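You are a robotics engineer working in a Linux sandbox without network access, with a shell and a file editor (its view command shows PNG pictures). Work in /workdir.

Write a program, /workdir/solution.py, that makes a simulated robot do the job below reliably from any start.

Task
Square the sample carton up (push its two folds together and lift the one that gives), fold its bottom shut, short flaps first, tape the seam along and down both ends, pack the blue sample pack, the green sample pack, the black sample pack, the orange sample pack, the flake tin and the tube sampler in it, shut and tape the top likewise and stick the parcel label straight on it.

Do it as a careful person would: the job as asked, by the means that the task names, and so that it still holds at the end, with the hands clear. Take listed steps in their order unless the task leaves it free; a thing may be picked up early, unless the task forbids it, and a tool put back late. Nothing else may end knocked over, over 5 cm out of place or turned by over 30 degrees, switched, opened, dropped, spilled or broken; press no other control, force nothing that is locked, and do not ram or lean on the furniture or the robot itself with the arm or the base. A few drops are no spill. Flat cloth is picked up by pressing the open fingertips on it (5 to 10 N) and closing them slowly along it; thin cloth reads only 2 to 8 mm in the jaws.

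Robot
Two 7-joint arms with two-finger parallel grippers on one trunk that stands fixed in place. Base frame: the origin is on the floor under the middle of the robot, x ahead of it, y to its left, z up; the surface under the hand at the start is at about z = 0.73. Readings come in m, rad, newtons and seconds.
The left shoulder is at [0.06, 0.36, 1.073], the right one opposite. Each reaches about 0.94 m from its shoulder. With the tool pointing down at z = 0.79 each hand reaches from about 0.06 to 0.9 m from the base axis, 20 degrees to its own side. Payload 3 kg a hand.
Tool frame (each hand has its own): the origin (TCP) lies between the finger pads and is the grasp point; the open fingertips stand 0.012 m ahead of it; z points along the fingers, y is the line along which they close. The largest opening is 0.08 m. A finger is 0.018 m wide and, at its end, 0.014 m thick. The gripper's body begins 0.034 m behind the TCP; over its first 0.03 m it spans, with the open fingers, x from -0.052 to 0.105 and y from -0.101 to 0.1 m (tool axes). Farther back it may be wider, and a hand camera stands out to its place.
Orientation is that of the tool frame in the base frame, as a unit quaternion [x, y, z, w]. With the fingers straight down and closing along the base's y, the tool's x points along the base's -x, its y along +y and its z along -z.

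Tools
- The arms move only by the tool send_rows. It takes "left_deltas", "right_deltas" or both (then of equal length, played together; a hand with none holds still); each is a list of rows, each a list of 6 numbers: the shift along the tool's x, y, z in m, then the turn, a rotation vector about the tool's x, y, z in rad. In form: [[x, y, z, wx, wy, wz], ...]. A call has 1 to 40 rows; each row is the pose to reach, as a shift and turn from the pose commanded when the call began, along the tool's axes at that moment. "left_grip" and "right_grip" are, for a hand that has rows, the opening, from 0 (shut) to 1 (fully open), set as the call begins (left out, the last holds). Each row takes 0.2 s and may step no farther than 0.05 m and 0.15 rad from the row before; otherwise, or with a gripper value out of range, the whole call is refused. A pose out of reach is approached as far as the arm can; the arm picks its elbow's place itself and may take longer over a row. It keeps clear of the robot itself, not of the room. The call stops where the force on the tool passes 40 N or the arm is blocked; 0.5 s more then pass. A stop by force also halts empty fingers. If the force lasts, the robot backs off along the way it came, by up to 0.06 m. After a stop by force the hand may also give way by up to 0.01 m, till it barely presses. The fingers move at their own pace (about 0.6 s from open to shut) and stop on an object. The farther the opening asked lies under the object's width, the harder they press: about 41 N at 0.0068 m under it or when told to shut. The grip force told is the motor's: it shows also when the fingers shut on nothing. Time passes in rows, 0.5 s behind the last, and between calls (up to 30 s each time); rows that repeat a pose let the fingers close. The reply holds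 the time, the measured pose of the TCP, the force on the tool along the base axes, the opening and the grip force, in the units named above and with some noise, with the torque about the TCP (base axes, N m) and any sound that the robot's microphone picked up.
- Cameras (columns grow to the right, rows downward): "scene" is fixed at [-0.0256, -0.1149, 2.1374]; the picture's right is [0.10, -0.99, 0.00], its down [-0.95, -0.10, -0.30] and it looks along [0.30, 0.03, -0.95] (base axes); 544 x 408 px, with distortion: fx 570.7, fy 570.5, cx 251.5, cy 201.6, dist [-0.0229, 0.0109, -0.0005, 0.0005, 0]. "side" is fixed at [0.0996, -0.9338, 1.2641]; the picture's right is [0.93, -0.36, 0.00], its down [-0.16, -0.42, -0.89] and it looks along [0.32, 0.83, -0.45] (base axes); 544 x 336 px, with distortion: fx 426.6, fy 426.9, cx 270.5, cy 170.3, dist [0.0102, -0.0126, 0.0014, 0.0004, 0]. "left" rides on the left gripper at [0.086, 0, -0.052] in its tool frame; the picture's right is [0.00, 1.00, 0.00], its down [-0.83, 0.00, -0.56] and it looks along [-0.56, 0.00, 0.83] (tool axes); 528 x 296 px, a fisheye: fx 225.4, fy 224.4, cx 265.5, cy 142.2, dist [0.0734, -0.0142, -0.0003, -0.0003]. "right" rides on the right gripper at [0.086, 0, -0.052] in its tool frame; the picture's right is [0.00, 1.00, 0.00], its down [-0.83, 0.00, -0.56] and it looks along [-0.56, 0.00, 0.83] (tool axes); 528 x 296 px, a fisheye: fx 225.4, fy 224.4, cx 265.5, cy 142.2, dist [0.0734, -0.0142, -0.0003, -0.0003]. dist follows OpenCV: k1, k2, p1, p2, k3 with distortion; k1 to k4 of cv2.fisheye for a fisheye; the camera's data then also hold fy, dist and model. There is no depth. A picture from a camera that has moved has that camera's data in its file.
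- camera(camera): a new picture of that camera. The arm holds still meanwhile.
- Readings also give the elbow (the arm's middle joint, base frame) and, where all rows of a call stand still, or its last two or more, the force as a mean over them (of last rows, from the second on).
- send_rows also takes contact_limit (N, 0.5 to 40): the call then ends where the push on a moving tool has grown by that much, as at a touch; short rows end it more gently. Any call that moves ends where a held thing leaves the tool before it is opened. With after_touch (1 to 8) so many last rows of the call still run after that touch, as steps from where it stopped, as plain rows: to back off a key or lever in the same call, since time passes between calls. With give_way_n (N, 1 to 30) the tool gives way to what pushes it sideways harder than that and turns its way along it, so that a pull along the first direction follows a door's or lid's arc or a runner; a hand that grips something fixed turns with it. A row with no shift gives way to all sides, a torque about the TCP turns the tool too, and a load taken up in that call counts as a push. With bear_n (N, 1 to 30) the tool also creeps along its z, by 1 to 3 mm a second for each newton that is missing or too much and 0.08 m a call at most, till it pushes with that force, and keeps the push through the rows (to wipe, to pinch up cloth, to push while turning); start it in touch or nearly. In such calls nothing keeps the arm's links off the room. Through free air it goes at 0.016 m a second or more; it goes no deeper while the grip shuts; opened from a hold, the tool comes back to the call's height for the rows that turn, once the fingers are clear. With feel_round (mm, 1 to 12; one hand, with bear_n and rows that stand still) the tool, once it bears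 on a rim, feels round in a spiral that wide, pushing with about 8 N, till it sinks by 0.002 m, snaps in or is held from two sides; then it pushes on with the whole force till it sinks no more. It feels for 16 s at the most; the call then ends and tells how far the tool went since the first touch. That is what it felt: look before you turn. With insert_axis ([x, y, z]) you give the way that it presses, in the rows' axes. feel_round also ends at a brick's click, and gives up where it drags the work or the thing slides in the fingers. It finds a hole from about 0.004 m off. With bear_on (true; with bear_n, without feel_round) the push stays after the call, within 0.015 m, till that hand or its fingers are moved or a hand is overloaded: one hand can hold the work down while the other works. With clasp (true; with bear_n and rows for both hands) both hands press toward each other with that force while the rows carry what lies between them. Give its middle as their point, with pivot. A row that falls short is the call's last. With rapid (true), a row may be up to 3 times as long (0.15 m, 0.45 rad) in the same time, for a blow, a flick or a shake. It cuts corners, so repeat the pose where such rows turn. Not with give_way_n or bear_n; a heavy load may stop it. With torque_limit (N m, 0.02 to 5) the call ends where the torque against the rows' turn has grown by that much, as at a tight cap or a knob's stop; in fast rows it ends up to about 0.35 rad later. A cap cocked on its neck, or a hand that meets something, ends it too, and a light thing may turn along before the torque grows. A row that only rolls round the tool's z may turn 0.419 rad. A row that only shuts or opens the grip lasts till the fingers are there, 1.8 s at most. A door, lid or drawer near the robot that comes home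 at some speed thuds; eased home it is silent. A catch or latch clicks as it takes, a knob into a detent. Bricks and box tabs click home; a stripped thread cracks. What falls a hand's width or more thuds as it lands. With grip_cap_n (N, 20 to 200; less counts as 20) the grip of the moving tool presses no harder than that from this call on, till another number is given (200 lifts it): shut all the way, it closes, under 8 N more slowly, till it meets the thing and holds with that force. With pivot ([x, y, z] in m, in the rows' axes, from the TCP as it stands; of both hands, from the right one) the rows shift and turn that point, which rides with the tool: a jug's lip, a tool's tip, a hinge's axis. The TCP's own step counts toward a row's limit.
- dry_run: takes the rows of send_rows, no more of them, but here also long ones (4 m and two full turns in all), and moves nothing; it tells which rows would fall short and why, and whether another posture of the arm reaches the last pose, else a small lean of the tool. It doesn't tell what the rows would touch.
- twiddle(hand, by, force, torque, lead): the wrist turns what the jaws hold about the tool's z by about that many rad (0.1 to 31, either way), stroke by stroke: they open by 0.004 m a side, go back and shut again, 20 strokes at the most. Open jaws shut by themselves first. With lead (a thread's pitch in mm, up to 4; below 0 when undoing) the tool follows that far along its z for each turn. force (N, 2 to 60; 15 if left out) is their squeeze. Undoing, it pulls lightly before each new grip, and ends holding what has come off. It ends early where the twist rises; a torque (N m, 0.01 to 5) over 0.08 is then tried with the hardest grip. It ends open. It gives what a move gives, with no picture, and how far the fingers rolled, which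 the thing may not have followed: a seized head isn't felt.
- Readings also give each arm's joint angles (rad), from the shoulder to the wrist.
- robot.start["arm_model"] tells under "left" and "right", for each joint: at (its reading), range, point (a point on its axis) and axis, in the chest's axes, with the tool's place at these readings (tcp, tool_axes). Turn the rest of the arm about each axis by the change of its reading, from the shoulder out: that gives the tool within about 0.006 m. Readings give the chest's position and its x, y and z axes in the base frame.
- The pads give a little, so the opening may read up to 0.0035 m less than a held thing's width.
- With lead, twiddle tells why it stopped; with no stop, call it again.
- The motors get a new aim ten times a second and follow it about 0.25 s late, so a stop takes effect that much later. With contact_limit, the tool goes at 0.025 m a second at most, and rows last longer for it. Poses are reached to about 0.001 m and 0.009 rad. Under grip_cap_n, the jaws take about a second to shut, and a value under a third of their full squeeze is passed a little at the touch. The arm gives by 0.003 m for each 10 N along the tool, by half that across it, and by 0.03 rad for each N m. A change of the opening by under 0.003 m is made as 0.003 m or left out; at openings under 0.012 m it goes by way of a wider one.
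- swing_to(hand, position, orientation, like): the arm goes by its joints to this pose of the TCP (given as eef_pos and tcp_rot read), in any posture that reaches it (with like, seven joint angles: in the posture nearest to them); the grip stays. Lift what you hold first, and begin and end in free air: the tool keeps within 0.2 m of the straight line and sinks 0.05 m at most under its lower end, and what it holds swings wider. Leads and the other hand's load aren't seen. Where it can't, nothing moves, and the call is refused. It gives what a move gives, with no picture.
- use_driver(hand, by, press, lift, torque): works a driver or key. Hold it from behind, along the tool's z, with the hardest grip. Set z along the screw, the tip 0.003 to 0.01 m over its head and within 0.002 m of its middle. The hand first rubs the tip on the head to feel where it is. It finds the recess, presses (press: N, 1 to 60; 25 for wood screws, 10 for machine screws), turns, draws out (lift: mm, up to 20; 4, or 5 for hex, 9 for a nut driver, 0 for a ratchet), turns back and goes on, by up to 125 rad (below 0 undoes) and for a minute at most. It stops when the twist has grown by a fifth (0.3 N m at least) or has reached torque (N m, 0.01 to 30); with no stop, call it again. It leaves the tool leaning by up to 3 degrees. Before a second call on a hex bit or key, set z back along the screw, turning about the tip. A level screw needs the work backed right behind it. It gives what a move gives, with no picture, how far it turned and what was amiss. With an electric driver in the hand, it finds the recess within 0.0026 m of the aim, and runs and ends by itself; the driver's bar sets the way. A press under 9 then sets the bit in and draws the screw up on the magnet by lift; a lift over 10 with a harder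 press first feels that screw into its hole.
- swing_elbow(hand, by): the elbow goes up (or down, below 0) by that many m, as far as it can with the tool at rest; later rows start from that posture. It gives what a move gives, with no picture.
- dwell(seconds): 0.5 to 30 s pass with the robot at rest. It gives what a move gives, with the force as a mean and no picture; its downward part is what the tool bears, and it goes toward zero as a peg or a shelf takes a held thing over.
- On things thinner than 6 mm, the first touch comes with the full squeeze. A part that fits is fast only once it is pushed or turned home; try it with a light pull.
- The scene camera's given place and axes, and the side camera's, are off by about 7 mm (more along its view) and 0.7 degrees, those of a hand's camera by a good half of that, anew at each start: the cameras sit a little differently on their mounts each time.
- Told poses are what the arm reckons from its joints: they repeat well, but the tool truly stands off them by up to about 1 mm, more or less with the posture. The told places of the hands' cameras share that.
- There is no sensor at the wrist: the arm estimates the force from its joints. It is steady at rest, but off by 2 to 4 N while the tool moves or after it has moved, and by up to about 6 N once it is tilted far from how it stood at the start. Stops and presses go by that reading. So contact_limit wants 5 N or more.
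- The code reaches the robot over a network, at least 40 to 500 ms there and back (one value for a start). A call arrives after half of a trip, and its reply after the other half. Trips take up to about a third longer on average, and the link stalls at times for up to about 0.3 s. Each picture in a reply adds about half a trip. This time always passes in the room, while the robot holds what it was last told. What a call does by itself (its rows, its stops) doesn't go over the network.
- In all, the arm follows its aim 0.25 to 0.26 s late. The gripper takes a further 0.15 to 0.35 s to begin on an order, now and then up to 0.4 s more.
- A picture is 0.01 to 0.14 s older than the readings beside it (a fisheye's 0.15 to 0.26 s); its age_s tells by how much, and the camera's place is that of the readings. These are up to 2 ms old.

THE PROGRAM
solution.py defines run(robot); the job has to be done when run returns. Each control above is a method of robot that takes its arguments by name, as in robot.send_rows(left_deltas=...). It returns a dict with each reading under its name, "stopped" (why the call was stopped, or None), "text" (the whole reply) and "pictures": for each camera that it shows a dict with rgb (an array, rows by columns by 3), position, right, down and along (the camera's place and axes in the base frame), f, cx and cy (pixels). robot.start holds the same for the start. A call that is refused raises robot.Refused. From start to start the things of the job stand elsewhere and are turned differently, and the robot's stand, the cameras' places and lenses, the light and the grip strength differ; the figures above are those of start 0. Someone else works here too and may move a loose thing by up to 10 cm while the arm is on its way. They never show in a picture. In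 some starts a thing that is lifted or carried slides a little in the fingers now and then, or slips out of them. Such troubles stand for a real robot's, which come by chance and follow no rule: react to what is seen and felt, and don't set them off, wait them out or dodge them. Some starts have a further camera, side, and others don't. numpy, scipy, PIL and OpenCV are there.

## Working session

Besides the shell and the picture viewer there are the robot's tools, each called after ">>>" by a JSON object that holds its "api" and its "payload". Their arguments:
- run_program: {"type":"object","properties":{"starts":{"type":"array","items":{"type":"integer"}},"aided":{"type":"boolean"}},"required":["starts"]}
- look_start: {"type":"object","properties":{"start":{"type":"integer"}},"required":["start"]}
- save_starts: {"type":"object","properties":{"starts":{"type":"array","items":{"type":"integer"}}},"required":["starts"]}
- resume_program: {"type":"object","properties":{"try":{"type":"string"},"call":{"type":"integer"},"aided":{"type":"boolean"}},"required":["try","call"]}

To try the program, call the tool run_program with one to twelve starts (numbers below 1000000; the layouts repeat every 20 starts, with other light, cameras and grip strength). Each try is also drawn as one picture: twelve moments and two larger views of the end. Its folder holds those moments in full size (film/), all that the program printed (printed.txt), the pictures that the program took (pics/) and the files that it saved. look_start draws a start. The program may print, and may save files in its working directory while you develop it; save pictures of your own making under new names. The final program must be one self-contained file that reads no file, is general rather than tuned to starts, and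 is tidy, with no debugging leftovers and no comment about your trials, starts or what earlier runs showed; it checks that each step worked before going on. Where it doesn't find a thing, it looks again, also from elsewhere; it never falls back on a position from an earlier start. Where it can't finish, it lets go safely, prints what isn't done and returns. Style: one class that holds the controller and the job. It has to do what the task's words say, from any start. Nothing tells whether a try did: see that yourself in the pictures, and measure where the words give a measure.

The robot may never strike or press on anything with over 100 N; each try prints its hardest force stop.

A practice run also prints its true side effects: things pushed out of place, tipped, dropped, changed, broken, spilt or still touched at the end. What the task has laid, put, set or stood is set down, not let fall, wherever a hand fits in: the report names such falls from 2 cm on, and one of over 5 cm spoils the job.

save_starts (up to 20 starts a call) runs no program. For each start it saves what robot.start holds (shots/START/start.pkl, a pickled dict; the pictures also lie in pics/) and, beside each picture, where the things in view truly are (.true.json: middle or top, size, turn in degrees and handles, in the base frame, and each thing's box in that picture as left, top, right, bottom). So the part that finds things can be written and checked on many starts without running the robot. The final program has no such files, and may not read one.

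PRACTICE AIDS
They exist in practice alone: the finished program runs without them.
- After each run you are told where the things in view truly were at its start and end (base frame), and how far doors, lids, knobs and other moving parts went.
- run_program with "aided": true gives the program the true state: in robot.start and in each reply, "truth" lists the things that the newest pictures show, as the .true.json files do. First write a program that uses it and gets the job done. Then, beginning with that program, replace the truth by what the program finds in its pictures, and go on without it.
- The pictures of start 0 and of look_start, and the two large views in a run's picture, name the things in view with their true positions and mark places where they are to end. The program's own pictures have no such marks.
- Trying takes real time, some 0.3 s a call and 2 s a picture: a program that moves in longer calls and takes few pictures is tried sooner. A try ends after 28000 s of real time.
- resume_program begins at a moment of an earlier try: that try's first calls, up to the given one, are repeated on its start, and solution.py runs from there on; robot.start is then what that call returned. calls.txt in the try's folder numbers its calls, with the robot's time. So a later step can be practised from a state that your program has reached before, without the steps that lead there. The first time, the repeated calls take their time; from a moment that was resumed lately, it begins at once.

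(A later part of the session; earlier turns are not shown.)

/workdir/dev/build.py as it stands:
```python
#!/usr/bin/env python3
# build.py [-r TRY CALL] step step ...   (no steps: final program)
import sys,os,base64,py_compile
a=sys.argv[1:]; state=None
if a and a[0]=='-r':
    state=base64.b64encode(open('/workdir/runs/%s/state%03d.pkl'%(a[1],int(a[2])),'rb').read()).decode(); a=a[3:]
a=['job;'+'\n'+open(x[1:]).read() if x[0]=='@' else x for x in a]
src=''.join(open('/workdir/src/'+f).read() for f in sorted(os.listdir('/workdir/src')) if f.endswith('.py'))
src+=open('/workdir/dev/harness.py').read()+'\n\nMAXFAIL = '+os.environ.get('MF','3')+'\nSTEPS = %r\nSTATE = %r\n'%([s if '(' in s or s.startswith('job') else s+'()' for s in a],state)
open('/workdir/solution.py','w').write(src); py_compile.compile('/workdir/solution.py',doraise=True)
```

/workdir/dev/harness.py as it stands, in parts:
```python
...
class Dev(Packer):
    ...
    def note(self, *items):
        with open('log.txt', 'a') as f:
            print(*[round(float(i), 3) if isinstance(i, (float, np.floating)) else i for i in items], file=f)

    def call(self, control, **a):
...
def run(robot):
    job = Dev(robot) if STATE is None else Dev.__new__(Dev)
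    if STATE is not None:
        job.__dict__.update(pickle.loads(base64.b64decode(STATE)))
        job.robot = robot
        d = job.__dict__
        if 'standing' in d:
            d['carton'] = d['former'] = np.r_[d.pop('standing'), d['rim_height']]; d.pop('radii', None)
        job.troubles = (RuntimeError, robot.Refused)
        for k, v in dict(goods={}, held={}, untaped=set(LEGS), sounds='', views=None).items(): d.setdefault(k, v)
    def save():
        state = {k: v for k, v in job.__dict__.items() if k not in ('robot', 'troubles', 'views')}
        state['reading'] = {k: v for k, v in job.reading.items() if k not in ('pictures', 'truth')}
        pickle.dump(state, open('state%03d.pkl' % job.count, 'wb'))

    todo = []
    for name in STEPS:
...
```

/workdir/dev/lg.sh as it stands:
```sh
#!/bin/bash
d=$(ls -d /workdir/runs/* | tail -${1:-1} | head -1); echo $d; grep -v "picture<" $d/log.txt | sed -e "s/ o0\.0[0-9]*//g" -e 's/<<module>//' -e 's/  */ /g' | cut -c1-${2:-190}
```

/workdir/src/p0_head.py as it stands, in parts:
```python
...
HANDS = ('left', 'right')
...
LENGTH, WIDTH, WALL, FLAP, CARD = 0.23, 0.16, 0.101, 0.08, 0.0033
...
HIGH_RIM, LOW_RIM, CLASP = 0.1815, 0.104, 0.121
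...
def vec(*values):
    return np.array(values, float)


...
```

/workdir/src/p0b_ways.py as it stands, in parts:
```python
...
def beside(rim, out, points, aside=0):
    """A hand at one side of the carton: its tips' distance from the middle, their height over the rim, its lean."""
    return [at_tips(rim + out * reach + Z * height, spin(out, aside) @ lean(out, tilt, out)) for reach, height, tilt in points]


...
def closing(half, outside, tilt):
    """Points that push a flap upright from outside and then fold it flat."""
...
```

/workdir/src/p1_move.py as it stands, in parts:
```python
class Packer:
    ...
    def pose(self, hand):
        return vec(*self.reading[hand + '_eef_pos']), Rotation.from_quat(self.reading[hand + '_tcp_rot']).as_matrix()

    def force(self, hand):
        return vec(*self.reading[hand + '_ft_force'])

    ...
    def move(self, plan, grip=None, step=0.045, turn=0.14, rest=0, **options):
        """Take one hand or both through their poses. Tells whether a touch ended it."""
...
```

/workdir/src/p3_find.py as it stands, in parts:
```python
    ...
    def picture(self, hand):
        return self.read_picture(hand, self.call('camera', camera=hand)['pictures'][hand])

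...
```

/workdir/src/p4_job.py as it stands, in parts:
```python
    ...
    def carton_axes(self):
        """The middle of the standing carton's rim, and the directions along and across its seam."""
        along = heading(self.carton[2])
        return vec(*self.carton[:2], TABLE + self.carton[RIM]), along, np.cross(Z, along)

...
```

>>> {"api": "resume_program", "payload": {"try": "069_start6", "call": 254, "aided": true}}

```text
start 6: the program ran to its end; ended at 788 s after 108 calls; force stops 2, the hardest at 42 N; side effects: wj carton left top is still touched; wj carton back top is still touched; wj carton right top is still touched; wj carton front top is still touched; picture: runs/071_start6/film.png
truly, at the start (base frame, m): sample carton middle [0.462, -0.043, 0.732], turned -86.0 degrees; sample pack middle [0.351, 0.16, 0.752], turned 0.0 degrees; sample carton inside top [0.417, -0.046, 0.813], turned -86.0 degrees; sample pack middle [0.439, 0.16, 0.752], turned 0.0 degrees; sample pack middle [0.527, 0.16, 0.752], turned 0.0 degrees; sample pack middle [0.615, 0.16, 0.752], turned 0.0 degrees; flake tin middle [0.402, 0.282, 0.753], turned -90.0 degrees; tube sampler middle [0.552, 0.282, 0.757], turned -90.0 degrees; parcel label middle [0.527, -0.57, 0.805], turned -89.0 degrees; sample board middle [0.482, 0.212, 0.735], turned -90.0 degrees; sample carton back top flap middle [0.564, -0.196, 0.741], turned to 0.1 degrees (shut 90.0, open 0.0); sample carton back wall middle [0.473, -0.202, 0.741], turned to 178.0 degrees (shut 90.0, open 0.0); red tape gun middle [0.509, -0.404, 0.759], turned -8.0 degrees; sample carton right wall middle [0.475, -0.237, 0.735], turned to 2.0 degrees (shut 90.0, open 0.0); muslin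 middle [0.663, 0.44, 0.752], its own corners [[0.67, 0.476, 0.731], [0.763, 0.472, 0.75], [0.599, 0.44, 0.772], [0.529, 0.456, 0.735]], 20% lying open; sample carton back bottom flap middle [0.382, -0.209, 0.741], turned to 0.1 degrees (shut 90.0, open 0.0)
truly, at the end (base frame, m): sample carton middle [0.445, -0.008, 0.782], turned 42.0 degrees; sample pack middle [0.538, -0.034, 0.748], turned 40.0 degrees; sample pack middle [0.467, -0.097, 0.749], turned 41.0 degrees; sample pack middle [0.537, -0.033, 0.771], turned 41.0 degrees; sample pack middle [0.464, -0.099, 0.772], turned 42.0 degrees; flake tin middle [0.533, -0.039, 0.795], turned -138.0 degrees; tube sampler middle [0.466, -0.095, 0.799], turned -138.0 degrees; parcel label middle [0.527, -0.57, 0.805], turned -89.0 degrees; sample carton front top flap middle [0.426, 0.014, 0.861], turned to -46.8 degrees (shut 90.0, open 0.0); sample carton back wall middle [0.554, -0.13, 0.782], turned to 90.2 degrees (shut 90.0, open 0.0); sample carton back top flap middle [0.58, -0.159, 0.846], turned to -71.0 degrees (shut 90.0, open 0.0); sample carton left top flap middle [0.443, -0.12, 0.824], turned to 96.9 degrees (shut 90.0, open 0.0); sample carton right top flap middle [0.558, -0.018, 0.819], turned to 104.9 degrees (shut 90.0, open 0.0); sample carton left bottom flap middle [0.443, -0.12, 0.735], turned to 89.7 degrees (shut 90.0, open 0.0); sample carton front bottom flap middle [0.472, -0.039, 0.732], turned to 90.0 degrees (shut 90.0, open 0.0); sample carton left wall middle [0.413, -0.147, 0.782], turned to 89.8 degrees (shut 90.0, open 0.0)
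truly, parts that move: sample carton back top flap turns from 90 (shut) to 0 (open) degrees: 0.1 at the start, -103.6 to 1 on the way, -71 at the end; sample carton back wall turns from 90 (shut) to 0 (open) degrees: 178 at the start, 90.2 to 178 on the way, 90.2 at the end; sample carton right wall turns from 90 (shut) to 0 (open) degrees: 2 at the start, 2 to 89.8 on the way, 89.8 at the end; sample carton back bottom flap turns from 90 (shut) to 0 (open) degrees: 0.1 at the start, 0.1 to 90.1 on the way, 90 at the end; sample carton front top flap turns from 90 (shut) to 0 (open) degrees: -0.5 at the start, -103.8 to -0.5 on the way, -46.8 at the end; sample carton left top flap turns from 90 (shut) to 0 (open) degrees: 0.1 at the start, -99.6 to 98.4 on the way, 96.9 at the end; sample carton right top flap turns from 90 (shut) to 0 (open) degrees: -0 at the start, -98.6 to 105.7 on the way, 104.9 at the end; sample carton left wall turns from 90 (shut) to 0 (open) degrees: 89.8 at the start, 89.8 to 89.8 on the way, 89.8 at the end
Trouble in shutting the top: stopped in row 7 (left hand): the force on the tool passed its limit at 40 N (the readings are from after the stop); the commanded pose is now the measured one
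Trouble in shutting the top: stopped in row 7 (left hand): the force on the tool passed its limit at 42 N (the readings are from after the stop); the commanded pose is now the measured one
CRASH SystemExit('too many troubles') [('attempt', 1631), ('attempt', 1599), ('back_off', 1635)]
FAILED 16 shutting the top call 362
```

```bash
cd /workdir; dev/lg.sh 1 220 | grep -v "elbow\|^rank" | awk '/==== 16/,0' | sed -n 14,40p; grep -n "^rank" runs/071_start6/log.txt | tail -3 | cut -c1-120; ls runs/071_start6/state* runs/071_start6/film; grep -c TROUBLE runs/071_start6/log.txt
```

```text
carton [ 0.4336 -0.1375 10.096 91.8419 -53.0434 -58.5606 -63.8476 -55.3849 0.104 ] 0.096 [ 0.4805 -0.0651 40.0855 89.6791 -61.3039 -55.0181 -64.0798 -56.8123 0.104 ] 0.714
#318 672s glide<approach<fold_top l p[0.6368 0.0658 0.9656] F[ 0.5 -0.8 -0.3] r p[ 0.3244 -0.1964 0.9659] F[-0.5 -1.2 2.2] 
carton [ 0.4806 -0.0648 39.9988 90.0714 -64.1733 -56.961 -65.7235 -57.0172 0.104 ] 0.715
#321 674s fold_top l p[0.6368 0.0663 0.8765] F[-0.8 -0.5 -0.2] r p[ 0.3237 -0.1964 0.8755] F[ 0.3 -0.4 1.4] 
#322 680s fold_top l p[ 0.5384 -0.0177 0.8437] F[-5.8 -4.3 4.1] r p[ 0.4227 -0.1134 0.8436] F[1.7 2.5 7.3] 
 T lT=92 rT=92 c=[0.43,-0.002,0.782],40.0,90
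#323 689s fold_top 
#324 690s fold_top l p[0.5483 0.0158 0.8486] F[-0.1 -3.5 5.7] 
 T lT=93 rT=81 c=[0.43,0.0,0.782],41.0,90
#325 695s fold_top r p[ 0.4957 -0.1026 0.9135] F[-1. -0.6 3. ] 
 T lT=52 rT=80 c=[0.429,0.0,0.782],40.0,90
#326 698s fold_top r p[ 0.5054 -0.0955 0.8389] F[-1.8 -4.5 7.5] 
 T bT=-68 lT=90 rT=101 c=[0.43,0.001,0.782],40.0,90
#327 701s bear<fold_top r p[ 0.5066 -0.0944 0.8296] F[-4.5 -4.6 18.8] 
 T bT=-75 lT=98 rT=106 pack0+1=0.056,0.002,0.748,y-1,t1 pack0-1=-0.038,0.002,0.749,y-0,t0 pack1+1=0.056,0.004,0.771,y-0,t0 pack1-1=-0.042,0.003,0.772,y1,t0 tin2+1=0.048,0.002,0.794,y-0,t1 pler2-1=-0.038,0.004,0.799,y1,t0
#328 705s fold_top l p[0.3711 0.0635 0.8774] F[-1.6 -1.2 0.9] r p[ 0.5067 -0.0943 0.8293] F[-4.9 -4.4 20.5] 
#329 707s fold_top l p[0.393 0.0379 0.8922] F[-2.4 -1.3 -1.5] stopped in row 7 (left hand): the force on the tool passed its limit at 40 N (the readings are from after the stop); the commanded pose is now the measured on
 T bT=-72 fT=-38 lT=96 rT=105 c=[0.435,-0.004,0.783],41.0,90
TROUBLE shutting the top stopped in row 7 (left hand): the force on the tool passed its limit at 40 N (the readings are from after the stop); the commanded pose is now the measured one
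#330 709s back_off<back_off l p[0.3918 0.0395 0.9722] F[ 0.4 0.9 -1. ] r p[ 0.5112 -0.0973 0.8321] F[-0.9 -1.9 8.5] 
 T fT=-49 c=[0.435,-0.004,0.782],41.0,90
#331 711s back_off<back_off r p[ 0.5165 -0.1 0.9088] F[-2.1 -3.1 2.1] 
 T bT=-61 lT=58 rT=63
#332 712s glide<rise<park l p[0.3923 0.0396 1.0799] F[-0.7 -0.4 -0.5] 
#333 716s glide<park<back_off l p[0.4209 0.5 1.1 ] F[-0.5 -1.1 0.4] 
#335 719s glide<rise<park r p[ 0.5173 -0.0998 1.0775] F[ 0.4 -1.8 0.5] 
#336 723s glide<park<back_off r p[ 0.42 -0.4999 1.0997] F[-0.5 -0.7 1.4] 
149:rank (90,) [ 1.    -2.624]
161:rank (120,) [ 1.      1.      1.     -1.2969]
167:rank (-1, -1, 'right') [ 0.8523 -2.     -2.     -2.    ]
runs/071_start6/state271.pkl
runs/071_start6/state288.pkl
runs/071_start6/state306.pkl
runs/071_start6/state362.pkl

runs/071_start6/film:
00_411s.png
01_434s.png
02_458s.png
03_509s.png
04_536s.png
05_565s.png
06_595s.png
07_627s.png
08_663s.png
09_740s.png
10_780s.png
11_788s.png
2
```

```bash
cd /workdir; python3 - <<'E'
s=open('/workdir/dev/harness.py').read()
s=s.replace("        job.troubles = (","""        if abs(robot.start['t'] - job.reading['t']) > 3:
            job.reading.update(robot.start); job.aim = {h: job.pose(h) for h in HANDS}
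        job.troubles = (""")
open('/workdir/dev/harness.py','w').write(s)
E
cat > dev/x3.py <<'E'
job.count=328
job.carton=job.former=vec(0.4825,-0.0625,40.3,90,-60,98,-75,106,LOW_RIM)
rim,along,across=job.carton_axes()
pts=closing(WIDTH/2,0.088,30)
for p in [*np.linspace(pts[1],pts[2],4)[1:],*np.linspace(pts[2],pts[3],8)[1:],*np.linspace(pts[3],pts[4],5)[1:]]:
    job.move({'left':beside(rim,across,[p])},rest=2)
    f=job.force('left'); job.note('   at',p,'n %.1f z %.1f'%(f@across,f[2]), 'M',job.reading['left_moment'])
    if abs(f@across)>14:
        job.picture('left'); job.call('camera',camera='side'); break
E
MF=0 python3 dev/build.py -r 071_start6 306 @dev/x3.py
```

```text
(no output)
```

>>> {"api": "resume_program", "payload": {"try": "071_start6", "call": 328, "aided": true}}

```text
start 6: the program ran to its end; ended at 724 s after 14 calls; force stops 0; side effects: wj carton left top is still touched; wj carton back top is still touched; wj carton right top is still touched; wj carton front top is still touched; picture: runs/072_start6/film.png
truly, at the start (base frame, m): sample carton middle [0.462, -0.043, 0.732], turned -86.0 degrees; sample pack middle [0.351, 0.16, 0.752], turned 0.0 degrees; sample carton inside top [0.417, -0.046, 0.813], turned -86.0 degrees; sample pack middle [0.439, 0.16, 0.752], turned 0.0 degrees; sample pack middle [0.527, 0.16, 0.752], turned 0.0 degrees; sample pack middle [0.615, 0.16, 0.752], turned 0.0 degrees; flake tin middle [0.402, 0.282, 0.753], turned -90.0 degrees; tube sampler middle [0.552, 0.282, 0.757], turned -90.0 degrees; parcel label middle [0.527, -0.57, 0.805], turned -89.0 degrees; sample board middle [0.482, 0.212, 0.735], turned -90.0 degrees; sample carton back top flap middle [0.564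, -0.196, 0.741], turned to 0.1 degrees (shut 90.0, open 0.0); sample carton back wall middle [0.473, -0.202, 0.741], turned to 178.0 degrees (shut 90.0, open 0.0); red tape gun middle [0.509, -0.404, 0.759], turned -8.0 degrees; sample carton right wall middle [0.475, -0.237, 0.735], turned to 2.0 degrees (shut 90.0, open 0.0); muslin middle [0.663, 0.44, 0.752], its own corners [[0.67, 0.476, 0.731], [0.763, 0.472, 0.75], [0.599, 0.44, 0.772], [0.529, 0.456, 0.735]], 20% lying open; sample carton back bottom flap middle [0.382, -0.209, 0.741], turned to 0.1 degrees (shut 90.0, open 0.0)
truly, at the end (base frame, m): sample carton middle [0.43, -0.001, 0.783], turned 41.0 degrees; sample carton inside top [0.484, -0.062, 0.738], turned 41.0 degrees; sample pack middle [0.451, -0.089, 0.749], turned 40.0 degrees; sample pack middle [0.522, -0.026, 0.771], turned 40.0 degrees; sample pack middle [0.448, -0.091, 0.772], turned 41.0 degrees; flake tin middle [0.517, -0.033, 0.794], turned -139.0 degrees; tube sampler middle [0.449, -0.086, 0.799], turned -139.0 degrees; parcel label middle [0.527, -0.57, 0.805], turned -89.0 degrees; sample carton front top flap middle [0.43, 0.0, 0.874], turned to -1.8 degrees (shut 90.0, open 0.0); sample carton back wall middle [0.538, -0.124, 0.782], turned to 90.2 degrees (shut 90.0, open 0.0); sample carton back top flap middle [0.563, -0.154, 0.844], turned to -74.9 degrees (shut 90.0, open 0.0); sample carton left top flap middle [0.426, -0.112, 0.823], turned to 98.2 degrees (shut 90.0, open 0.0); sample carton right top flap middle [0.543, -0.012, 0.818], turned to 105.7 degrees (shut 90.0, open 0.0); sample carton back bottom flap middle [0.511, -0.093, 0.732], turned to 90.0 degrees (shut 90.0, open 0.0); sample carton left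 bottom flap middle [0.426, -0.112, 0.735], turned to 89.7 degrees (shut 90.0, open 0.0); sample carton front bottom flap middle [0.457, -0.031, 0.732], turned to 90.0 degrees (shut 90.0, open 0.0)
truly, parts that move: sample carton back top flap turns from 90 (shut) to 0 (open) degrees: 0.1 at the start, -103.2 to 0.1 on the way, -74.9 at the end; sample carton back wall turns from 90 (shut) to 0 (open) degrees: 178 at the start, 90.2 to 178 on the way, 90.2 at the end; sample carton right wall turns from 90 (shut) to 0 (open) degrees: 2 at the start, 2 to 89.8 on the way, 89.8 at the end; sample carton back bottom flap turns from 90 (shut) to 0 (open) degrees: 0.1 at the start, 0.1 to 90 on the way, 90 at the end; sample carton front top flap turns from 90 (shut) to 0 (open) degrees: -58.7 at the start, -102.8 to -1.8 on the way, -1.8 at the end; sample carton right top flap turns from 90 (shut) to 0 (open) degrees: -52.8 at the start, -52.8 to 105.7 on the way, 105.7 at the end; sample carton left top flap turns from 90 (shut) to 0 (open) degrees: -53.4 at the start, -53.4 to 98.2 on the way, 98.2 at the end; sample carton left wall turns from 90 (shut) to 0 (open) degrees: 89.8 at the start, 89.8 to 89.8 on the way, 89.8 at the end
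done: call 342 t=724
```

```bash
cd /workdir; dev/lg.sh 1 200 | sed -e 's/#[0-9]* [0-9]*s//' -e 's/ r p.*//' | tr '\n' ' ' | sed 's/M /\n/g' | cut -c1-220
```

```text
/workdir/runs/072_start6 ==== job; job.count=328 job.carton=job.former  <module> l p[0.3784 0.0599 0.8795] F[-5.7 0.8 1.2]  T bT=-75 fT=-58 lT=98 rT=106 c=[0.429,0.0,0.783],41.0,90 in=[0.483,-0.062,0.738]  at [0.1587 0.0
[0.01, -0.14, 0.14]  <module> l p[0.3853 0.0528 0.8822] F[-2.9 1.2 0.7]  T fT=-48 c=[0.43,-0.001,0.782],41.0,90 in=[0.484,-0.062,0.738]  at [0.1493 0.0367 5. ] n 2.8 z 0.7 
[-0.05, -0.15, 0.08]  <module> l p[0.3915 0.0456 0.8882] F[-5.2 3.7 5.4]  T fT=-39 in=[0.484,-0.063,0.738]  at [0.14 0.04 5. ] n 6.2 z 5.4 
[0.02, -0.24, 0.23]  <module> l p[0.3937 0.0433 0.8906] F[-5.7 5.1 4.6]  T fT=-36  at [0.1364 0.0419 5. ] n 7.6 z 4.6 
[0.05, -0.34, 0.24]  <module> l p[0.396 0.0402 0.8896] F[-2.9 1.1 0.8]  T fT=-33  at [0.1329 0.0437 5. ] n 2.7 z 0.8 
[0.05, -0.25, 0.07]  <module> l p[0.3982 0.0376 0.8909] F[-2.6 1.7 2.3]  T fT=-30  at [0.1293 0.0456 5. ] n 3.0 z 2.3 
[0.09, -0.26, 0.18]  <module> l p[0.4008 0.0344 0.8929] F[-0.1 -0.7 -0.8]  T fT=-26  at [0.1257 0.0474 5. ] n -0.5 z -0.8 
[0.06, 0.07, 0.04]  <module> l p[0.4029 0.0316 0.8947] F[-1.9 1.2 -0.8]  T fT=-24 c=[0.43,-0.001,0.783],41.0,90  at [0.1221 0.0493 5. ] n 2.1 z -0.8 
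[-0.1, -0.01, 0.0]  <module> l p[0.4055 0.0289 0.8968] F[-2. -0.7 0. ]  T fT=-21 in=[0.484,-0.062,0.738]  at [0.1186 0.0511 5. ] n 0.8 z 0.0 
[-0.03, 0.04, 0.0]  <module> l p[0.4075 0.0265 0.8984] F[-1.7 -0.4 -0.7]  T fT=-18  at [0.115 0.053 5. ] n 0.8 z -0.7 
[0.0, -0.08, 0.03]  <module> l p[0.4112 0.0221 0.9002] F[ 0.2 1.1 -1.2]  T fT=-14  at [0.1095 0.0548 5. ] n 0.7 z -1.2 
[0.0, 0.07, 0.01]  <module> l p[0.4147 0.0179 0.9017] F[-2.3 0. -0.9]  T fT=-10  at [0.104 0.0565 5. ] n 1.5 z -0.9 
[-0.04, 0.06, 0.06]  <module> l p[0.4186 0.0135 0.9034] F[0.4 0.4 0.9]  T fT=-6  at [0.0985 0.0582 5. ] n 0.0 z 0.9 
[0.0, 0.12, 0.08]  <module> l p[0.4214 0.0093 0.9051] F[-2.2 1.3 0.4]  T fT=-2  at [0.093 0.06 5. ] n 2.4 z 0.4 
[0.04, -0.02, 0.16] ==== end job; job.count=328 job.carton=job.former True call 342 cpu 0.063 
```

```bash
cd /workdir; wc -l src/*; ls; nproc; cat src/p0_head.py
```

```text
  217 src/p0_head.py
  231 src/p0b_ways.py
  248 src/p1_move.py
  178 src/p2_see.py
  111 src/p3_find.py
  258 src/p4_job.py
  167 src/p4b_tape.py
  145 src/p4c_pack.py
   58 src/p6_run.py
 1613 total
__pycache__
dev
pics
runs
shots
solution.py
src
start0
v
2
"""Set up, pack, tape and label the sample carton with two arms and their hand cameras."""
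from contextlib import suppress
from functools import partial
from itertools import pairwise, product
from operator import itemgetter

import cv2
import numpy as np
from scipy.spatial.transform import Rotation

X, Y, Z = np.eye(3)
HANDS = ('left', 'right')
OUTWARD = {'left': Y, 'right': -Y}
OTHER = {'left': 'right', 'right': 'left'}

# Sizes of the things of the job, in metres.
TABLE = 0.73
CLEAR = 1.08
LENGTH, WIDTH, WALL, FLAP, CARD = 0.23, 0.16, 0.101, 0.08, 0.0033
BOARD = (0.33, 0.22, 0.011)
FEEDER = 0.075
LABEL = (0.114, 0.076)
PACK = (0.103, 0.056, 0.023)

# The tape gun as it lies, from the middle of its handle (x forward, y toward its roll), and that point's height.
DISC, ROLLER, GRIP = np.array([[0.1305, 0.026, 0], [0.234, -0.033, 0], [0.044, 0, -0.002]])
GUN_LEVEL = 0.759
SEAT = (GRIP, np.diag([-1.0, 1, -1]))

# Heights over the table: the rim of the carton standing on its flaps and on its bottom, and where it is clasped.
HIGH_RIM, LOW_RIM, CLASP = 0.1815, 0.104, 0.121
BITE = 0.012

# What is known of the carton: x, y, its turn and its corner's angle; once it stands, also its upper flaps' angles and its rim's height.
CORNER, LONG, SHORT, RIM = 3, slice(4, 8, 2), slice(5, 8, 2), 8

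# Ways to lean on the carton: the turn from the seam, the lean and the camera's side.
FAR_END_HOLDS = [(180, 12, 1), (180, 12, -1), (180, 0, 1), (180, 0, -1), (180, 25, -1)]
NEAR_END_HOLDS = list(product((90, 45), (25,), (1, -1)))
TOP_HOLD = [(0.085, height, 15) for height in (0.1, 0.015, CARD - 0.003)]
FLAP_HOLD = [(0.13, height, 20) for height in (0.1, 0.05, -0.01)]
CLOSED_FLAPS_LEFT = [(0.05, 0.05, 30), (0.1, 0.14, 30)]
FOLDS = list(product((1, -1), (1, -1), HANDS))
LEGS = ('far end', 'seam', 'near end', 'cut')
LABEL_ROLLS, LABEL_ASIDE = (0, 15, 30), 0.04
PINCHES = list(product(HANDS[::-1], (0, 25, -25), (1, -1), (180, 0)))

# Colours as log(red / green), log(blue / green) and log(green), taken from those of the table top.
CARD_HUE, WHITE_HUE = (0.32, -0.19), (0.16, 0.06)
PAINTS = {'table': (0, 0, -0.1), 'card': (0.35, -0.17, 0), 'white': (0.18, 0.09, 0.55), 'blue': (-0.13, 0.56, -0.3),
          'green': (-0.36, -0.1, 0), 'black': (0.18, 0.14, -0.75), 'orange': (0.75, -0.55, 0), 'wine': (0.88, 0.14, -0.5)}

# The goods: name, size, the paint that marks each besides white, the least share of its top in this paint, and how far it is squeezed.
GOODS = (*((f'{paint} sample pack', PACK, paint, 0.25, 0.0035) for paint in ('blue', 'green', 'black', 'orange')),
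         ('flake tin', (0.08, 0.056, 0.024), 'white', 0.7, 0.0035), ('tube sampler', (0.106, 0.045, 0.033), 'wine', 0.12, 0.002))

# Tool frame: the fingertips' lead over the TCP, the hand camera's place and line of sight.
TIP = 0.012
EYE, SIGHT = np.array([0.086, 0.0, -0.052]), np.array([-0.56, 0.0, 0.828])

# Balls that fill the held gun and the hand (place in the tool frame, radius) and the forearm (back from the wrist, inward, radius).
HAND_BALLS = np.array([[-0.08, 0.026, 0, 0.06], [-0.175, -0.02, 0, 0.04], [0.08, 0, 0, 0.025]]
                      + [[0, y, -0.057, 0.023] for y in np.linspace(-0.08, 0.08, 7)]
                      + [[0, y, -0.085, 0.028] for y in np.linspace(-0.072, 0.072, 5)]
                      + [[-0.033, 0, -0.066, 0.022], [0.092, 0, -0.069, 0.022], [0, 0, -0.14, 0.048], [0, 0, -0.19, 0.05],
                         [0, 0, -0.24, 0.052]])
ARM_BALLS = np.array([[0, 0, 0.062], [0, 0.075, 0.068], [0.07, 0.085, 0.05], [0.13, 0.06, 0.05], [0.2, 0.02, 0.068],
                      [0.28, 0, 0.068]])
LADEN = np.r_[HAND_BALLS[:, 3], ARM_BALLS[:, 2], 0.07, 0.085]
BARE = np.r_[-1, -1, -1, LADEN[3:]]
BOWS = np.array([0 * Z, Z, -X, X, Y, -Y, Z - X, Z + X, -1.5 * X]) * 0.15
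SEEDS = np.array([[0, 0.2, 0, 2.2, twist, 1, roll] for twist in (-1.5, 0, 1.5) for roll in (-2.6, -0.8, 1)])


def vec(*values):
    return np.array(values, float)


def unit(v):
    return v / np.linalg.norm(v, axis=-1, keepdims=True)


def heading(degrees):
    return vec(np.cos(np.radians(degrees)), np.sin(np.radians(degrees)), 0)


def bearing(v):
    return np.degrees(np.arctan2(v[1], v[0]))


def wrap(angle, period=360):
    return (angle + period / 2) % period - period / 2


def spin(axis, degrees):
    return Rotation.from_rotvec(unit(axis) * np.radians(degrees)).as_matrix()


def rotvec(matrix):
    return Rotation.from_matrix(matrix).as_rotvec()


def frame(z, x):
    """Axes with the given z, and x as near to the given one as can be."""
    z = unit(z)
    x = unit(x - z * (x @ z))
    return np.column_stack([x, np.cross(z, x), z])


def lean(toward, degrees, camera):
    """A tool that points down, its wrist leaning to one side, its camera on the given side."""
    angle = np.radians(degrees)
    return frame(-Z * np.cos(angle) - toward * np.sin(angle), camera)


def at_tips(point, axes):
    return point - axes[:, 2] * TIP, axes


def shifted(pose, shift):
    return pose[0] + shift, pose[1]


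def carried(pose, pivot, turn, shift):
    """A pose that is turned about a point and then shifted."""
    return pivot + shift + turn @ (pose[0] - pivot), turn @ pose[1]


def filled(plan, step, turn):
    """A plan with so many poses put in between that no hand steps or turns by more than given."""
    rows = {hand: [] for hand in plan}
    for starts, ends in pairwise(zip(*plan.values())):
        legs = [(end[0] - start[0], rotvec(end[1] @ start[1].T)) for start, end in zip(starts, ends)]
        count = 1 + int(max(max(np.linalg.norm(shift) / step, np.linalg.norm(twist) / turn) for shift, twist in legs))
        for hand, start, (shift, twist) in zip(plan, starts, legs):
            rows[hand] += [carried(start, start[0], Rotation.from_rotvec(twist * part).as_matrix(), shift * part)
                           for part in np.arange(1, count + 1) / count]
    return rows


def portion(plan, first, last=None):
    return {hand: way[first:last] for hand, way in plan.items()}


def viewpoint(target, azimuth, tilt, distance):
    """A hand whose camera looks at the target from one side; at a tilt of -34 it looks straight down."""
    axes = lean(heading(azimuth), tilt, heading(azimuth))
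    return target - axes @ (SIGHT * distance + EYE), axes


def block(middle, axes, size):
    """A box as five rows: its middle, its three axes and its half sizes."""
    return np.array([middle, *axes, np.asarray(size) / 2])


def level_block(x, y, yaw, foot, size):
    along = heading(yaw)
    return block(vec(x, y, foot + size[2] / 2), (along, np.cross(Z, along), Z), size)


def carton_blocks(middle, along, across, up, corner, upper, lower):
    """The walls and flaps of the carton. Flap angles go round from the long side at -across."""
    slant = along * np.cos(np.radians(corner)) + across * np.sin(np.radians(corner))
    square = across * np.cos(np.radians(corner)) - along * np.sin(np.radians(corner))
    sides = ((along, -across, -slant * WIDTH, LENGTH), (slant, -square, along * LENGTH, WIDTH),
             (along, across, slant * WIDTH, LENGTH), (slant, square, -along * LENGTH, WIDTH))
    blocks = []
    for (run, out, offset, length), *angles in zip(sides, upper, lower):
        centre = middle + offset / 2
        blocks.append(block(centre + out * CARD / 2, (run, out, up), (length + CARD, CARD, WALL)))
        hinge = WALL / 2 - (CARD if length == WIDTH else 0)
        for end, angle in zip((up, -up), np.radians(angles)):
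            reach = end * np.cos(angle) - out * np.sin(angle)
            face = out * np.cos(angle) + end * np.sin(angle)
            blocks.append(block(centre + end * hinge + reach * FLAP / 2 + face * CARD / 2,
                                (run, face, reach), (length - CARD, CARD, FLAP)))
    return np.array(blocks)


def carton_shape(x, y, yaw, corner, *standing):
    """The carton lying on its long wall, whose middle is at x, y, or standing there."""
    along, across, angle = heading(yaw), heading(yaw + 90), np.radians(corner)
    if standing:
        *flaps, rim = standing
        return carton_blocks(vec(x, y, TABLE + rim - WALL / 2), along, across, Z, corner, flaps, [90 * (rim < WALL + FLAP / 2)] * 4)
    middle = vec(x, y, TABLE + CARD) + (along * np.cos(angle) + Z * np.sin(angle)) * WIDTH / 2
    return carton_blocks(middle, along, Z, across, corner, [0] * 4, [0] * 4)


def flat_blocks(foot, size):
    """The shape of a box of this size that lies at x, y with some turn."""
    return lambda x, y, yaw: level_block(x, y, yaw, foot, size)[None]


def gun_blocks(x, y, yaw):
    """The red parts of the tape gun as it lies: its handle, and the disc at x, y on its roll."""
    handle = vec(x, y, 0) - spin(Z, yaw) @ (DISC - (0.007, 0, 0))
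    return np.array([level_block(*handle[:2], yaw, GUN_LEVEL - 0.013, (0.1265, 0.0217, 0.026))]
                    + [level_block(x, y, turn, GUN_LEVEL + 0.021, (0.07, 0.0139, 0.002)) for turn in np.arange(8) * 22.5])


def leaflet_blocks(x, y, yaw, depth=0.002):
    """The leaflet, which leans back from its foot at x, y, and so much of the room behind it."""
    up = Z * np.cos(np.radians(27)) + heading(yaw) * np.sin(np.radians(27))
    back = np.cross(heading(yaw + 90), up)
    return block(vec(x, y, TABLE) + up * 0.1485 + back * depth / 2, (heading(yaw + 90), back, up), (0.42, depth, 0.297))[None]


def meets(eye, rays, blocks):
    """Which of the rays from the eye meet any of the blocks."""
    start = np.einsum('bij,bj->bi', blocks[:, 1:4], eye - blocks[:, 0])
    step = np.einsum('bij,nj->nbi', blocks[:, 1:4], rays) + 1e-12
    one, other = (-blocks[:, 4] - start) / step, (blocks[:, 4] - start) / step
    enter, leave = np.minimum(one, other).max(2), np.maximum(one, other).min(2)
    return ((enter < leave) & (leave > 0)).any(1)
```

```bash
cd /workdir; cat src/p0b_ways.py
```

```text
def squaring_plan(lying, pusher, tilt):
    """One hand stands at the fold that stays. The other pushes the fold that gives, and lifts it on its arc.

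    Both lean a little at first, to push on the layers of card that make the carton open. Later the steep wall
    slides along the body of the hand that stands, which moves the carton on.
    """
    root, along = vec(*lying[:2], TABLE), heading(lying[2])
    across, stop = np.cross(Z, along), -LENGTH / 2 - 0.013
    steps = [(LENGTH / 2 + WIDTH + 0.0145, height, 0, height, 1) for height in (0.12, 0.025, 0)]
    for angle in (2, 10, 20, 30, 40, 50, 60, 70, 80, 86, 93):
        sine, cosine = np.sin(np.radians(angle)), np.cos(np.radians(angle))
        hinge = stop + max(0.008, 0.052 + (CARD - 0.061 * cosine) / sine)
        press = np.interp(angle, (2, 30, 50, 65, 93), (0.008, 0.002, 0.002, 0.005, 0.003))
        height = WIDTH * (sine - 0.035) - np.interp(angle, (86, 93), (0, 0.032))
        steps.append((hinge + LENGTH + WIDTH * cosine + 0.009 + CARD * sine - press, height, press, 0, np.interp(angle, (20, 45), (1, 0))))
    return {pusher: [at_tips(root + along * ahead + Z * (height + 0.0055), spin(across, -11 * part) @ lean(across, tilt * part, along))
                     for ahead, height, _, _, part in steps],
            OTHER[pusher]: [at_tips(root + along * (stop + press) + Z * (lift + 0.0025), lean(-along, 5 * part, -along))
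                            for _, _, press, lift, part in steps]}


def beside(rim, out, points, aside=0):
    """A hand at one side of the carton: its tips' distance from the middle, their height over the rim, its lean."""
    return [at_tips(rim + out * reach + Z * height, spin(out, aside) @ lean(out, tilt, out)) for reach, height, tilt in points]


def astride(rim, out, points, apart=0):
    """Both hands at facing sides. Where one is behind the other, they lean apart by up to so many degrees."""
    return {hand: beside(rim, out * side, points, -apart * out[0]) for hand, side in zip(HANDS, (1, -1))}


def either_way(rim, out, points, apart=0):
    return [astride(rim, out * side, points, apart) for side in (1, -1)]


def spreading(half):
    """Points that bend a flap outward from within."""
    steps = ((-0.025, 0.11), (-0.025, 0.062), (0.01, 0.055), (0.035, 0.04), (0.05, 0.02), (0.055, 0), (0.05, -0.01))
    return [(half + reach, height, 20) for reach, height in steps]


def closing(half, outside, tilt):
    """Points that push a flap upright from outside and then fold it flat."""
    points = [(half + min(outside, reach), height, 5) for reach, height in ((1, 0.12), (1, 0.03), (0.06, 0.04), (0.035, 0.053))]
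    for angle, radius in ((0, 0.056), (15, 0.06), (30, 0.06), (45, 0.053), (60, 0.045), (75, 0.045), (94, 0.045)):
        sine, cosine = np.sin(np.radians(angle)), np.cos(np.radians(angle))
        points.append((half - radius * sine + 0.013 * cosine, 0.004 + radius * cosine + 0.006 * sine, np.clip(angle, 5, tilt)))
    return points


def long_flap_stages(rim, along, across, end, side, holder):
    """One hand, open, comes down on both short flaps while the other still keeps its own down by the hinge.

    That holder is tilted, to bear on the stack with the tin and spare the tube. The other hand then shuts the long
    flap that faces it, and the holder the one on its own side.
    Each stage is a hand, its way, its opening, the length of its steps and the force with which it then bears.
    """
    axes = spin(across, 8.5) @ lean(across * side, 15, across * side)
    along, across, helper = along * end, across * side, OTHER[holder]
    closers = [beside(rim, out, closing(WIDTH / 2, 0.088, 30)) for out in (across, -across)]
    hold = [at_tips(rim + along * ahead + across * 0.036 + Z * height, axes)
            for ahead, height in ((0.03, 0.11), (0.014, 0.068), (0.01, 0.03), (0.002, -0.008))]
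    return [(helper, beside(rim - across * 0.02, -along, [(0.098, 0.003, 40)]), 0.048, 0.01, 0),
            (holder, beside(rim, along, [(0.095, 0.06, 15), (0.11, 0.12, 0)]) + hold[:2], 0.08, 0.04, 0),
            (holder, hold[2:], 0.08, 0.008, 20),
            (helper, beside(rim, -along, [(0.13, 0.07, 40), (0.19, 0.12, 20)])
             + beside(rim, unit(-along - across), [(0.22, 0.12, 10)]) + closers[1][:2], 0.048, 0.04, 0),
            (helper, closers[1][2:], 0.048, 0.008, 18),
            (holder, [shifted(hold[-1], across * 0.04 + Z * 0.09)] + closers[0][:2], 0.048, 0.03, 0),
            (holder, closers[0][2:], 0.048, 0.008, 0)]


def folding_plan(rim, along, across, end, side, holder):
    """The chief poses of both hands from the short top flaps to the long ones."""
    plan = astride(rim, along * end * OUTWARD[holder][1], [(0.074, 0, 15)])
    poses = {hand: way[0] for hand, way in plan.items()}
    for hand, way, _, step, _ in long_flap_stages(rim, along, across, end, side, holder):
        for poses[hand] in way[-1:] if step < 0.02 else way[-3::2]:
            plan = {each: plan[each] + [pose] for each, pose in poses.items()}
    return plan


def pressing(point, toward, tilt, camera):
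    """A hand that comes down to press on a point, leaning to one side, with its camera on that side (1) or not (-1)."""
    return [at_tips(point + Z * height, lean(toward, tilt, toward * camera)) for height in (0.1, 0.008)]


def gun_grip(place, seat=SEAT):
    """The hand on the tape gun that lies with its disc at x, y and some turn."""
    turn = spin(Z, place[2])
    return vec(*place[:2], GUN_LEVEL) + turn @ (seat[0] - DISC), turn @ seat[1]


def stroke(rim, along, points, seat=SEAT):
    """The right hand with the tape gun: the roller's place along the seam, its height over the rim, the gun's pitch."""
    way = []
    for ahead, height, pitch in points:
        gun = spin(np.cross(Z, along), pitch) @ np.column_stack([along, Z, np.cross(along, Z)])
        way.append((rim + along * ahead + Z * height + gun @ (seat[0] - ROLLER), gun @ seat[1]))
    return way


def rolling(*contacts):
    """Points of a stroke at which the roller presses on the carton. The wrist gives mostly across the gun."""
    points = []
    for ahead, height, normal, pitch, force in contacts:
        out, soft = heading(normal)[:2], heading(80 - pitch)[:2]
        points.append((*vec(ahead, height) + out * (0.0125 - 0.00025 * force) - soft * (soft @ out) * 0.00115 * force, pitch))
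    return points


END = LENGTH / 2 + CARD
FAR_END = [(0.15, 0.1, 85), (0.145, -0.058, 90)] + rolling(
    (END, -0.058, 0, 90, 7), (END, -0.004, 0, 89, 7), (END - 0.001, 0, 30, 87, 7), (END - 0.003, 0.002, 60, 85, 9),
    (END - 0.005, CARD, 90, 82, 11), (0.075, CARD, 90, 72, 12))
SEAM = rolling((0.02, CARD, 90, 55, 11), (-0.09, CARD, 90, 42, 9))
NEAR_END = (rolling((0.005 - END, CARD, 90, 40, 8), (0.003 - END, 0.002, 120, 38, 3)) + [(-0.134, 0.003, 37), (-0.137, -0.008, 36)]
            + rolling((-END, -0.008, 180, 36, 6), (-END, -0.06, 180, 40, 7)))
CUT = rolling(*((-END, -0.06, 180, pitch, 6) for pitch in (47, 50, 53, 56)))


def far_end_plan(rim, along, turn, tilt, camera):
    return {'left': pressing(rim - along * 0.075, spin(Z, turn) @ along, tilt, camera)[1:] * 3,
            'right': stroke(rim, along, FAR_END[1::3])}


def near_end_plan(rim, along, turn, tilt, camera):
    point = rim + along * 0.07 + np.cross(Z, along) * 0.035
    return {'left': pressing(point, spin(Z, turn) @ along, tilt, camera)[1:] * 3,
            'right': stroke(rim, along, [SEAM[-1], NEAR_END[-1], CUT[1]])}


def clasp_pose(point, out, up, tilt):
    """A hand whose open fingertips stand on the wall that faces out, leaning about their edge toward up."""
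    axes = frame(-out * np.cos(np.radians(tilt)) - up * np.sin(np.radians(tilt)), -up)
    edge = 0.009 * np.sign(tilt)
    return point + up * edge - axes @ vec(-edge, 0, TIP), axes


def turn_over_plan(foot, out):
    """Both hands clasp the carton between its long walls, the left at out, and roll it over."""
    steps = [(0, CLASP, 0.025), (0, CLASP, 0.008), (0, CLASP, 0)]
    for angle in range(0, 181, 15):
        cosine, sine = np.cos(np.radians(angle)), np.sin(np.radians(angle))
        lowest = max(CLASP * cosine, (CLASP - WALL - FLAP) * cosine) + END * sine
        steps.append((angle, max(lowest + 0.02, 0.19 * min(angle, 180 - angle, 60) / 60), 0))
    steps += [(180, WALL + FLAP + CARD - CLASP, gap) for gap in (0, 0.025)]
    return {hand: [clasp_pose(foot + Z * height + out * (WIDTH / 2 + CARD + gap) * side, out * side, spin(out, angle) @ Z,
                              np.interp(angle, (30, 150), (10, -13)))
                   for angle, height, gap in steps] for hand, side in zip(HANDS, (1, -1))}


def stand_up_plan(lying, foot, along, hand, slant, camera, flip):
    """A hand pinches the lying carton by its upper bottom flap, tips it upright and sets it down at foot."""
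    run = heading(lying[2])
    axis, corner = np.cross(Z, run), np.radians(lying[3])
    middle = vec(*lying[:2], TABLE + CARD) + (run * np.cos(corner) + Z * np.sin(corner)) * WIDTH / 2
    tip = 2 * middle - vec(*lying[:2], TABLE + CARD / 2) - axis * (WALL / 2 + FLAP)
    pinch = (tip + axis * 0.013, frame(spin(Z, slant) @ axis, run * camera))
    yaw = wrap(bearing(along) - lying[2] + flip)
    way = [shifted(pinch, -axis * 0.035 + Z * 0.1), shifted(pinch, -axis * 0.035), pinch]
    for tipped, height, part in ((0, 0.11, 0), (30, 0.17, 0), (60, 0.19, 0.2), (90, 0.18, 0.5), (90, 0.16, 1), (90, 0.1315, 1)):
        place = middle + (foot - middle) * part
        way.append(carried(pinch, middle, spin(Z, yaw * part) @ spin(run, -tipped), vec(*place[:2], TABLE + height) - middle))
    return {hand: way}


def gripping(point, camera, heights):
    """A hand over one of the goods, its camera raised so far that it clears the carton's wall later."""
    return [at_tips(point + Z * height, lean(-camera, 20, camera)) for height in heights]


def packing_way(foot, along, index):
    """A hand lowers one of the goods on its stack, leaning so that it clears that end of the carton.

    The two stacks grow by turns. Over the second the hand leans less, to clear the first.
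    """
    (_, width, height), second = GOODS[index][1], index % 2
    out, camera, level = along * (1 - 2 * second), np.cross(Z, along), 2 * CARD + PACK[2] * (index // 2)
    tilt = spin(np.cross(out, Z), 20 if second else 24)
    edge = foot + camera * 0.004 + out * ((0.039 if second else 0.045) - width / 2) + Z * (level + 0.002)
    pose = carried(gripping(edge + out * width / 2, camera, [height - BITE])[0], edge, tilt, 0)
    return [shifted(pose, -out * aside + Z * lift) for aside, lift in ((0.018, 0.22 - level), (0.012, 0.06), (0.005, 0.02), (0, 0))]


def label_pinch(place, roll):
    """The right hand slips a finger under the label's free end and lifts that end; shut, it then peels the label off."""
    forward = heading(place[2])
    end = vec(*place[:2], TABLE + FEEDER) - forward * LABEL[0] / 2
    axes = lean(-forward, 35, np.cross(Z, forward)) @ spin(Y, roll)
    steps = ((-0.02, 0.08), (0.002, 0.0265), (0.0224, -0.0025), (0.027, 0.018), (0.028, 0.04), (0.03, 0.07), (0.03, 0.17))
    return {'right': [at_tips(end + forward * ahead + Z * height, axes) for ahead, height in steps]}


def label_arc(spot, along, roll):
    """The right hand sets the hanging label's far end down and swings the rest about it, till it lies with its middle at the spot."""
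    axes = lean(-along, 20, np.cross(Z, along)) @ spin(Y, roll)
    end = spot + along * LABEL[0] / 2 + (Z * 0.94 - along * 0.34) * 0.02
    steps = ((76, 0.1), (76, 0.02), (76, -0.002), (62, -0.001), (48, -0.001), (34, -0.001), (20, -0.001), (8, -0.001), (0, -0.002))
    return {'right': [at_tips(end + spin(np.cross(Z, along), angle) @ along * -0.076 + Z * lift, axes) for angle, lift in steps]}


def station_stages(lying, foot, along):
    """What is done where the carton is folded and taped: stage by stage, the plans of which one must be within reach."""
    across, rims = np.cross(Z, along), (foot + Z * LOW_RIM, foot + Z * HIGH_RIM)
    yield [{'right': stroke(rims[0], along, [FAR_END[1], FAR_END[-1], NEAR_END[-1], CUT[1]])}]
    for rim in rims:
        yield [far_end_plan(rim, along, *hold) for hold in FAR_END_HOLDS]
        yield [near_end_plan(rim, along, *hold) for hold in NEAR_END_HOLDS]
    yield [folding_plan(rims[0], along, across, *fold) for fold in FOLDS]
    yield either_way(rims[1], across, closing(WIDTH / 2, 0.088, 30)[1::3], 10)
    for rim, outside, points in zip(rims, (0.088, 0.028), (FLAP_HOLD[2:], spreading(WIDTH / 2)[1::5])):
        yield either_way(rim, across, points)
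        yield either_way(rim, along, closing(LENGTH / 2, outside, 15)[1::3])
    yield [stand_up_plan(lying, foot, along, *pinch) for pinch in PINCHES if pinch[0] == 'right']


def turning_stages(foot, along):
    across = np.cross(Z, along)
    yield [{hand: way[::3] for hand, way in turn_over_plan(foot, across).items()}]
    yield either_way(foot + Z * HIGH_RIM, along, TOP_HOLD)
    yield either_way(foot + Z * LOW_RIM, across, spreading(WIDTH / 2)[1::5])


def packing_stages(foot, along):
    yield either_way(foot + Z * LOW_RIM, along, spreading(LENGTH / 2)[1::5])
    yield either_way(foot + Z * LOW_RIM, np.cross(Z, along), FLAP_HOLD[2:])
    for index in (0, 1):
        yield [{'left': packing_way(foot, along, index)[::3]}]
```

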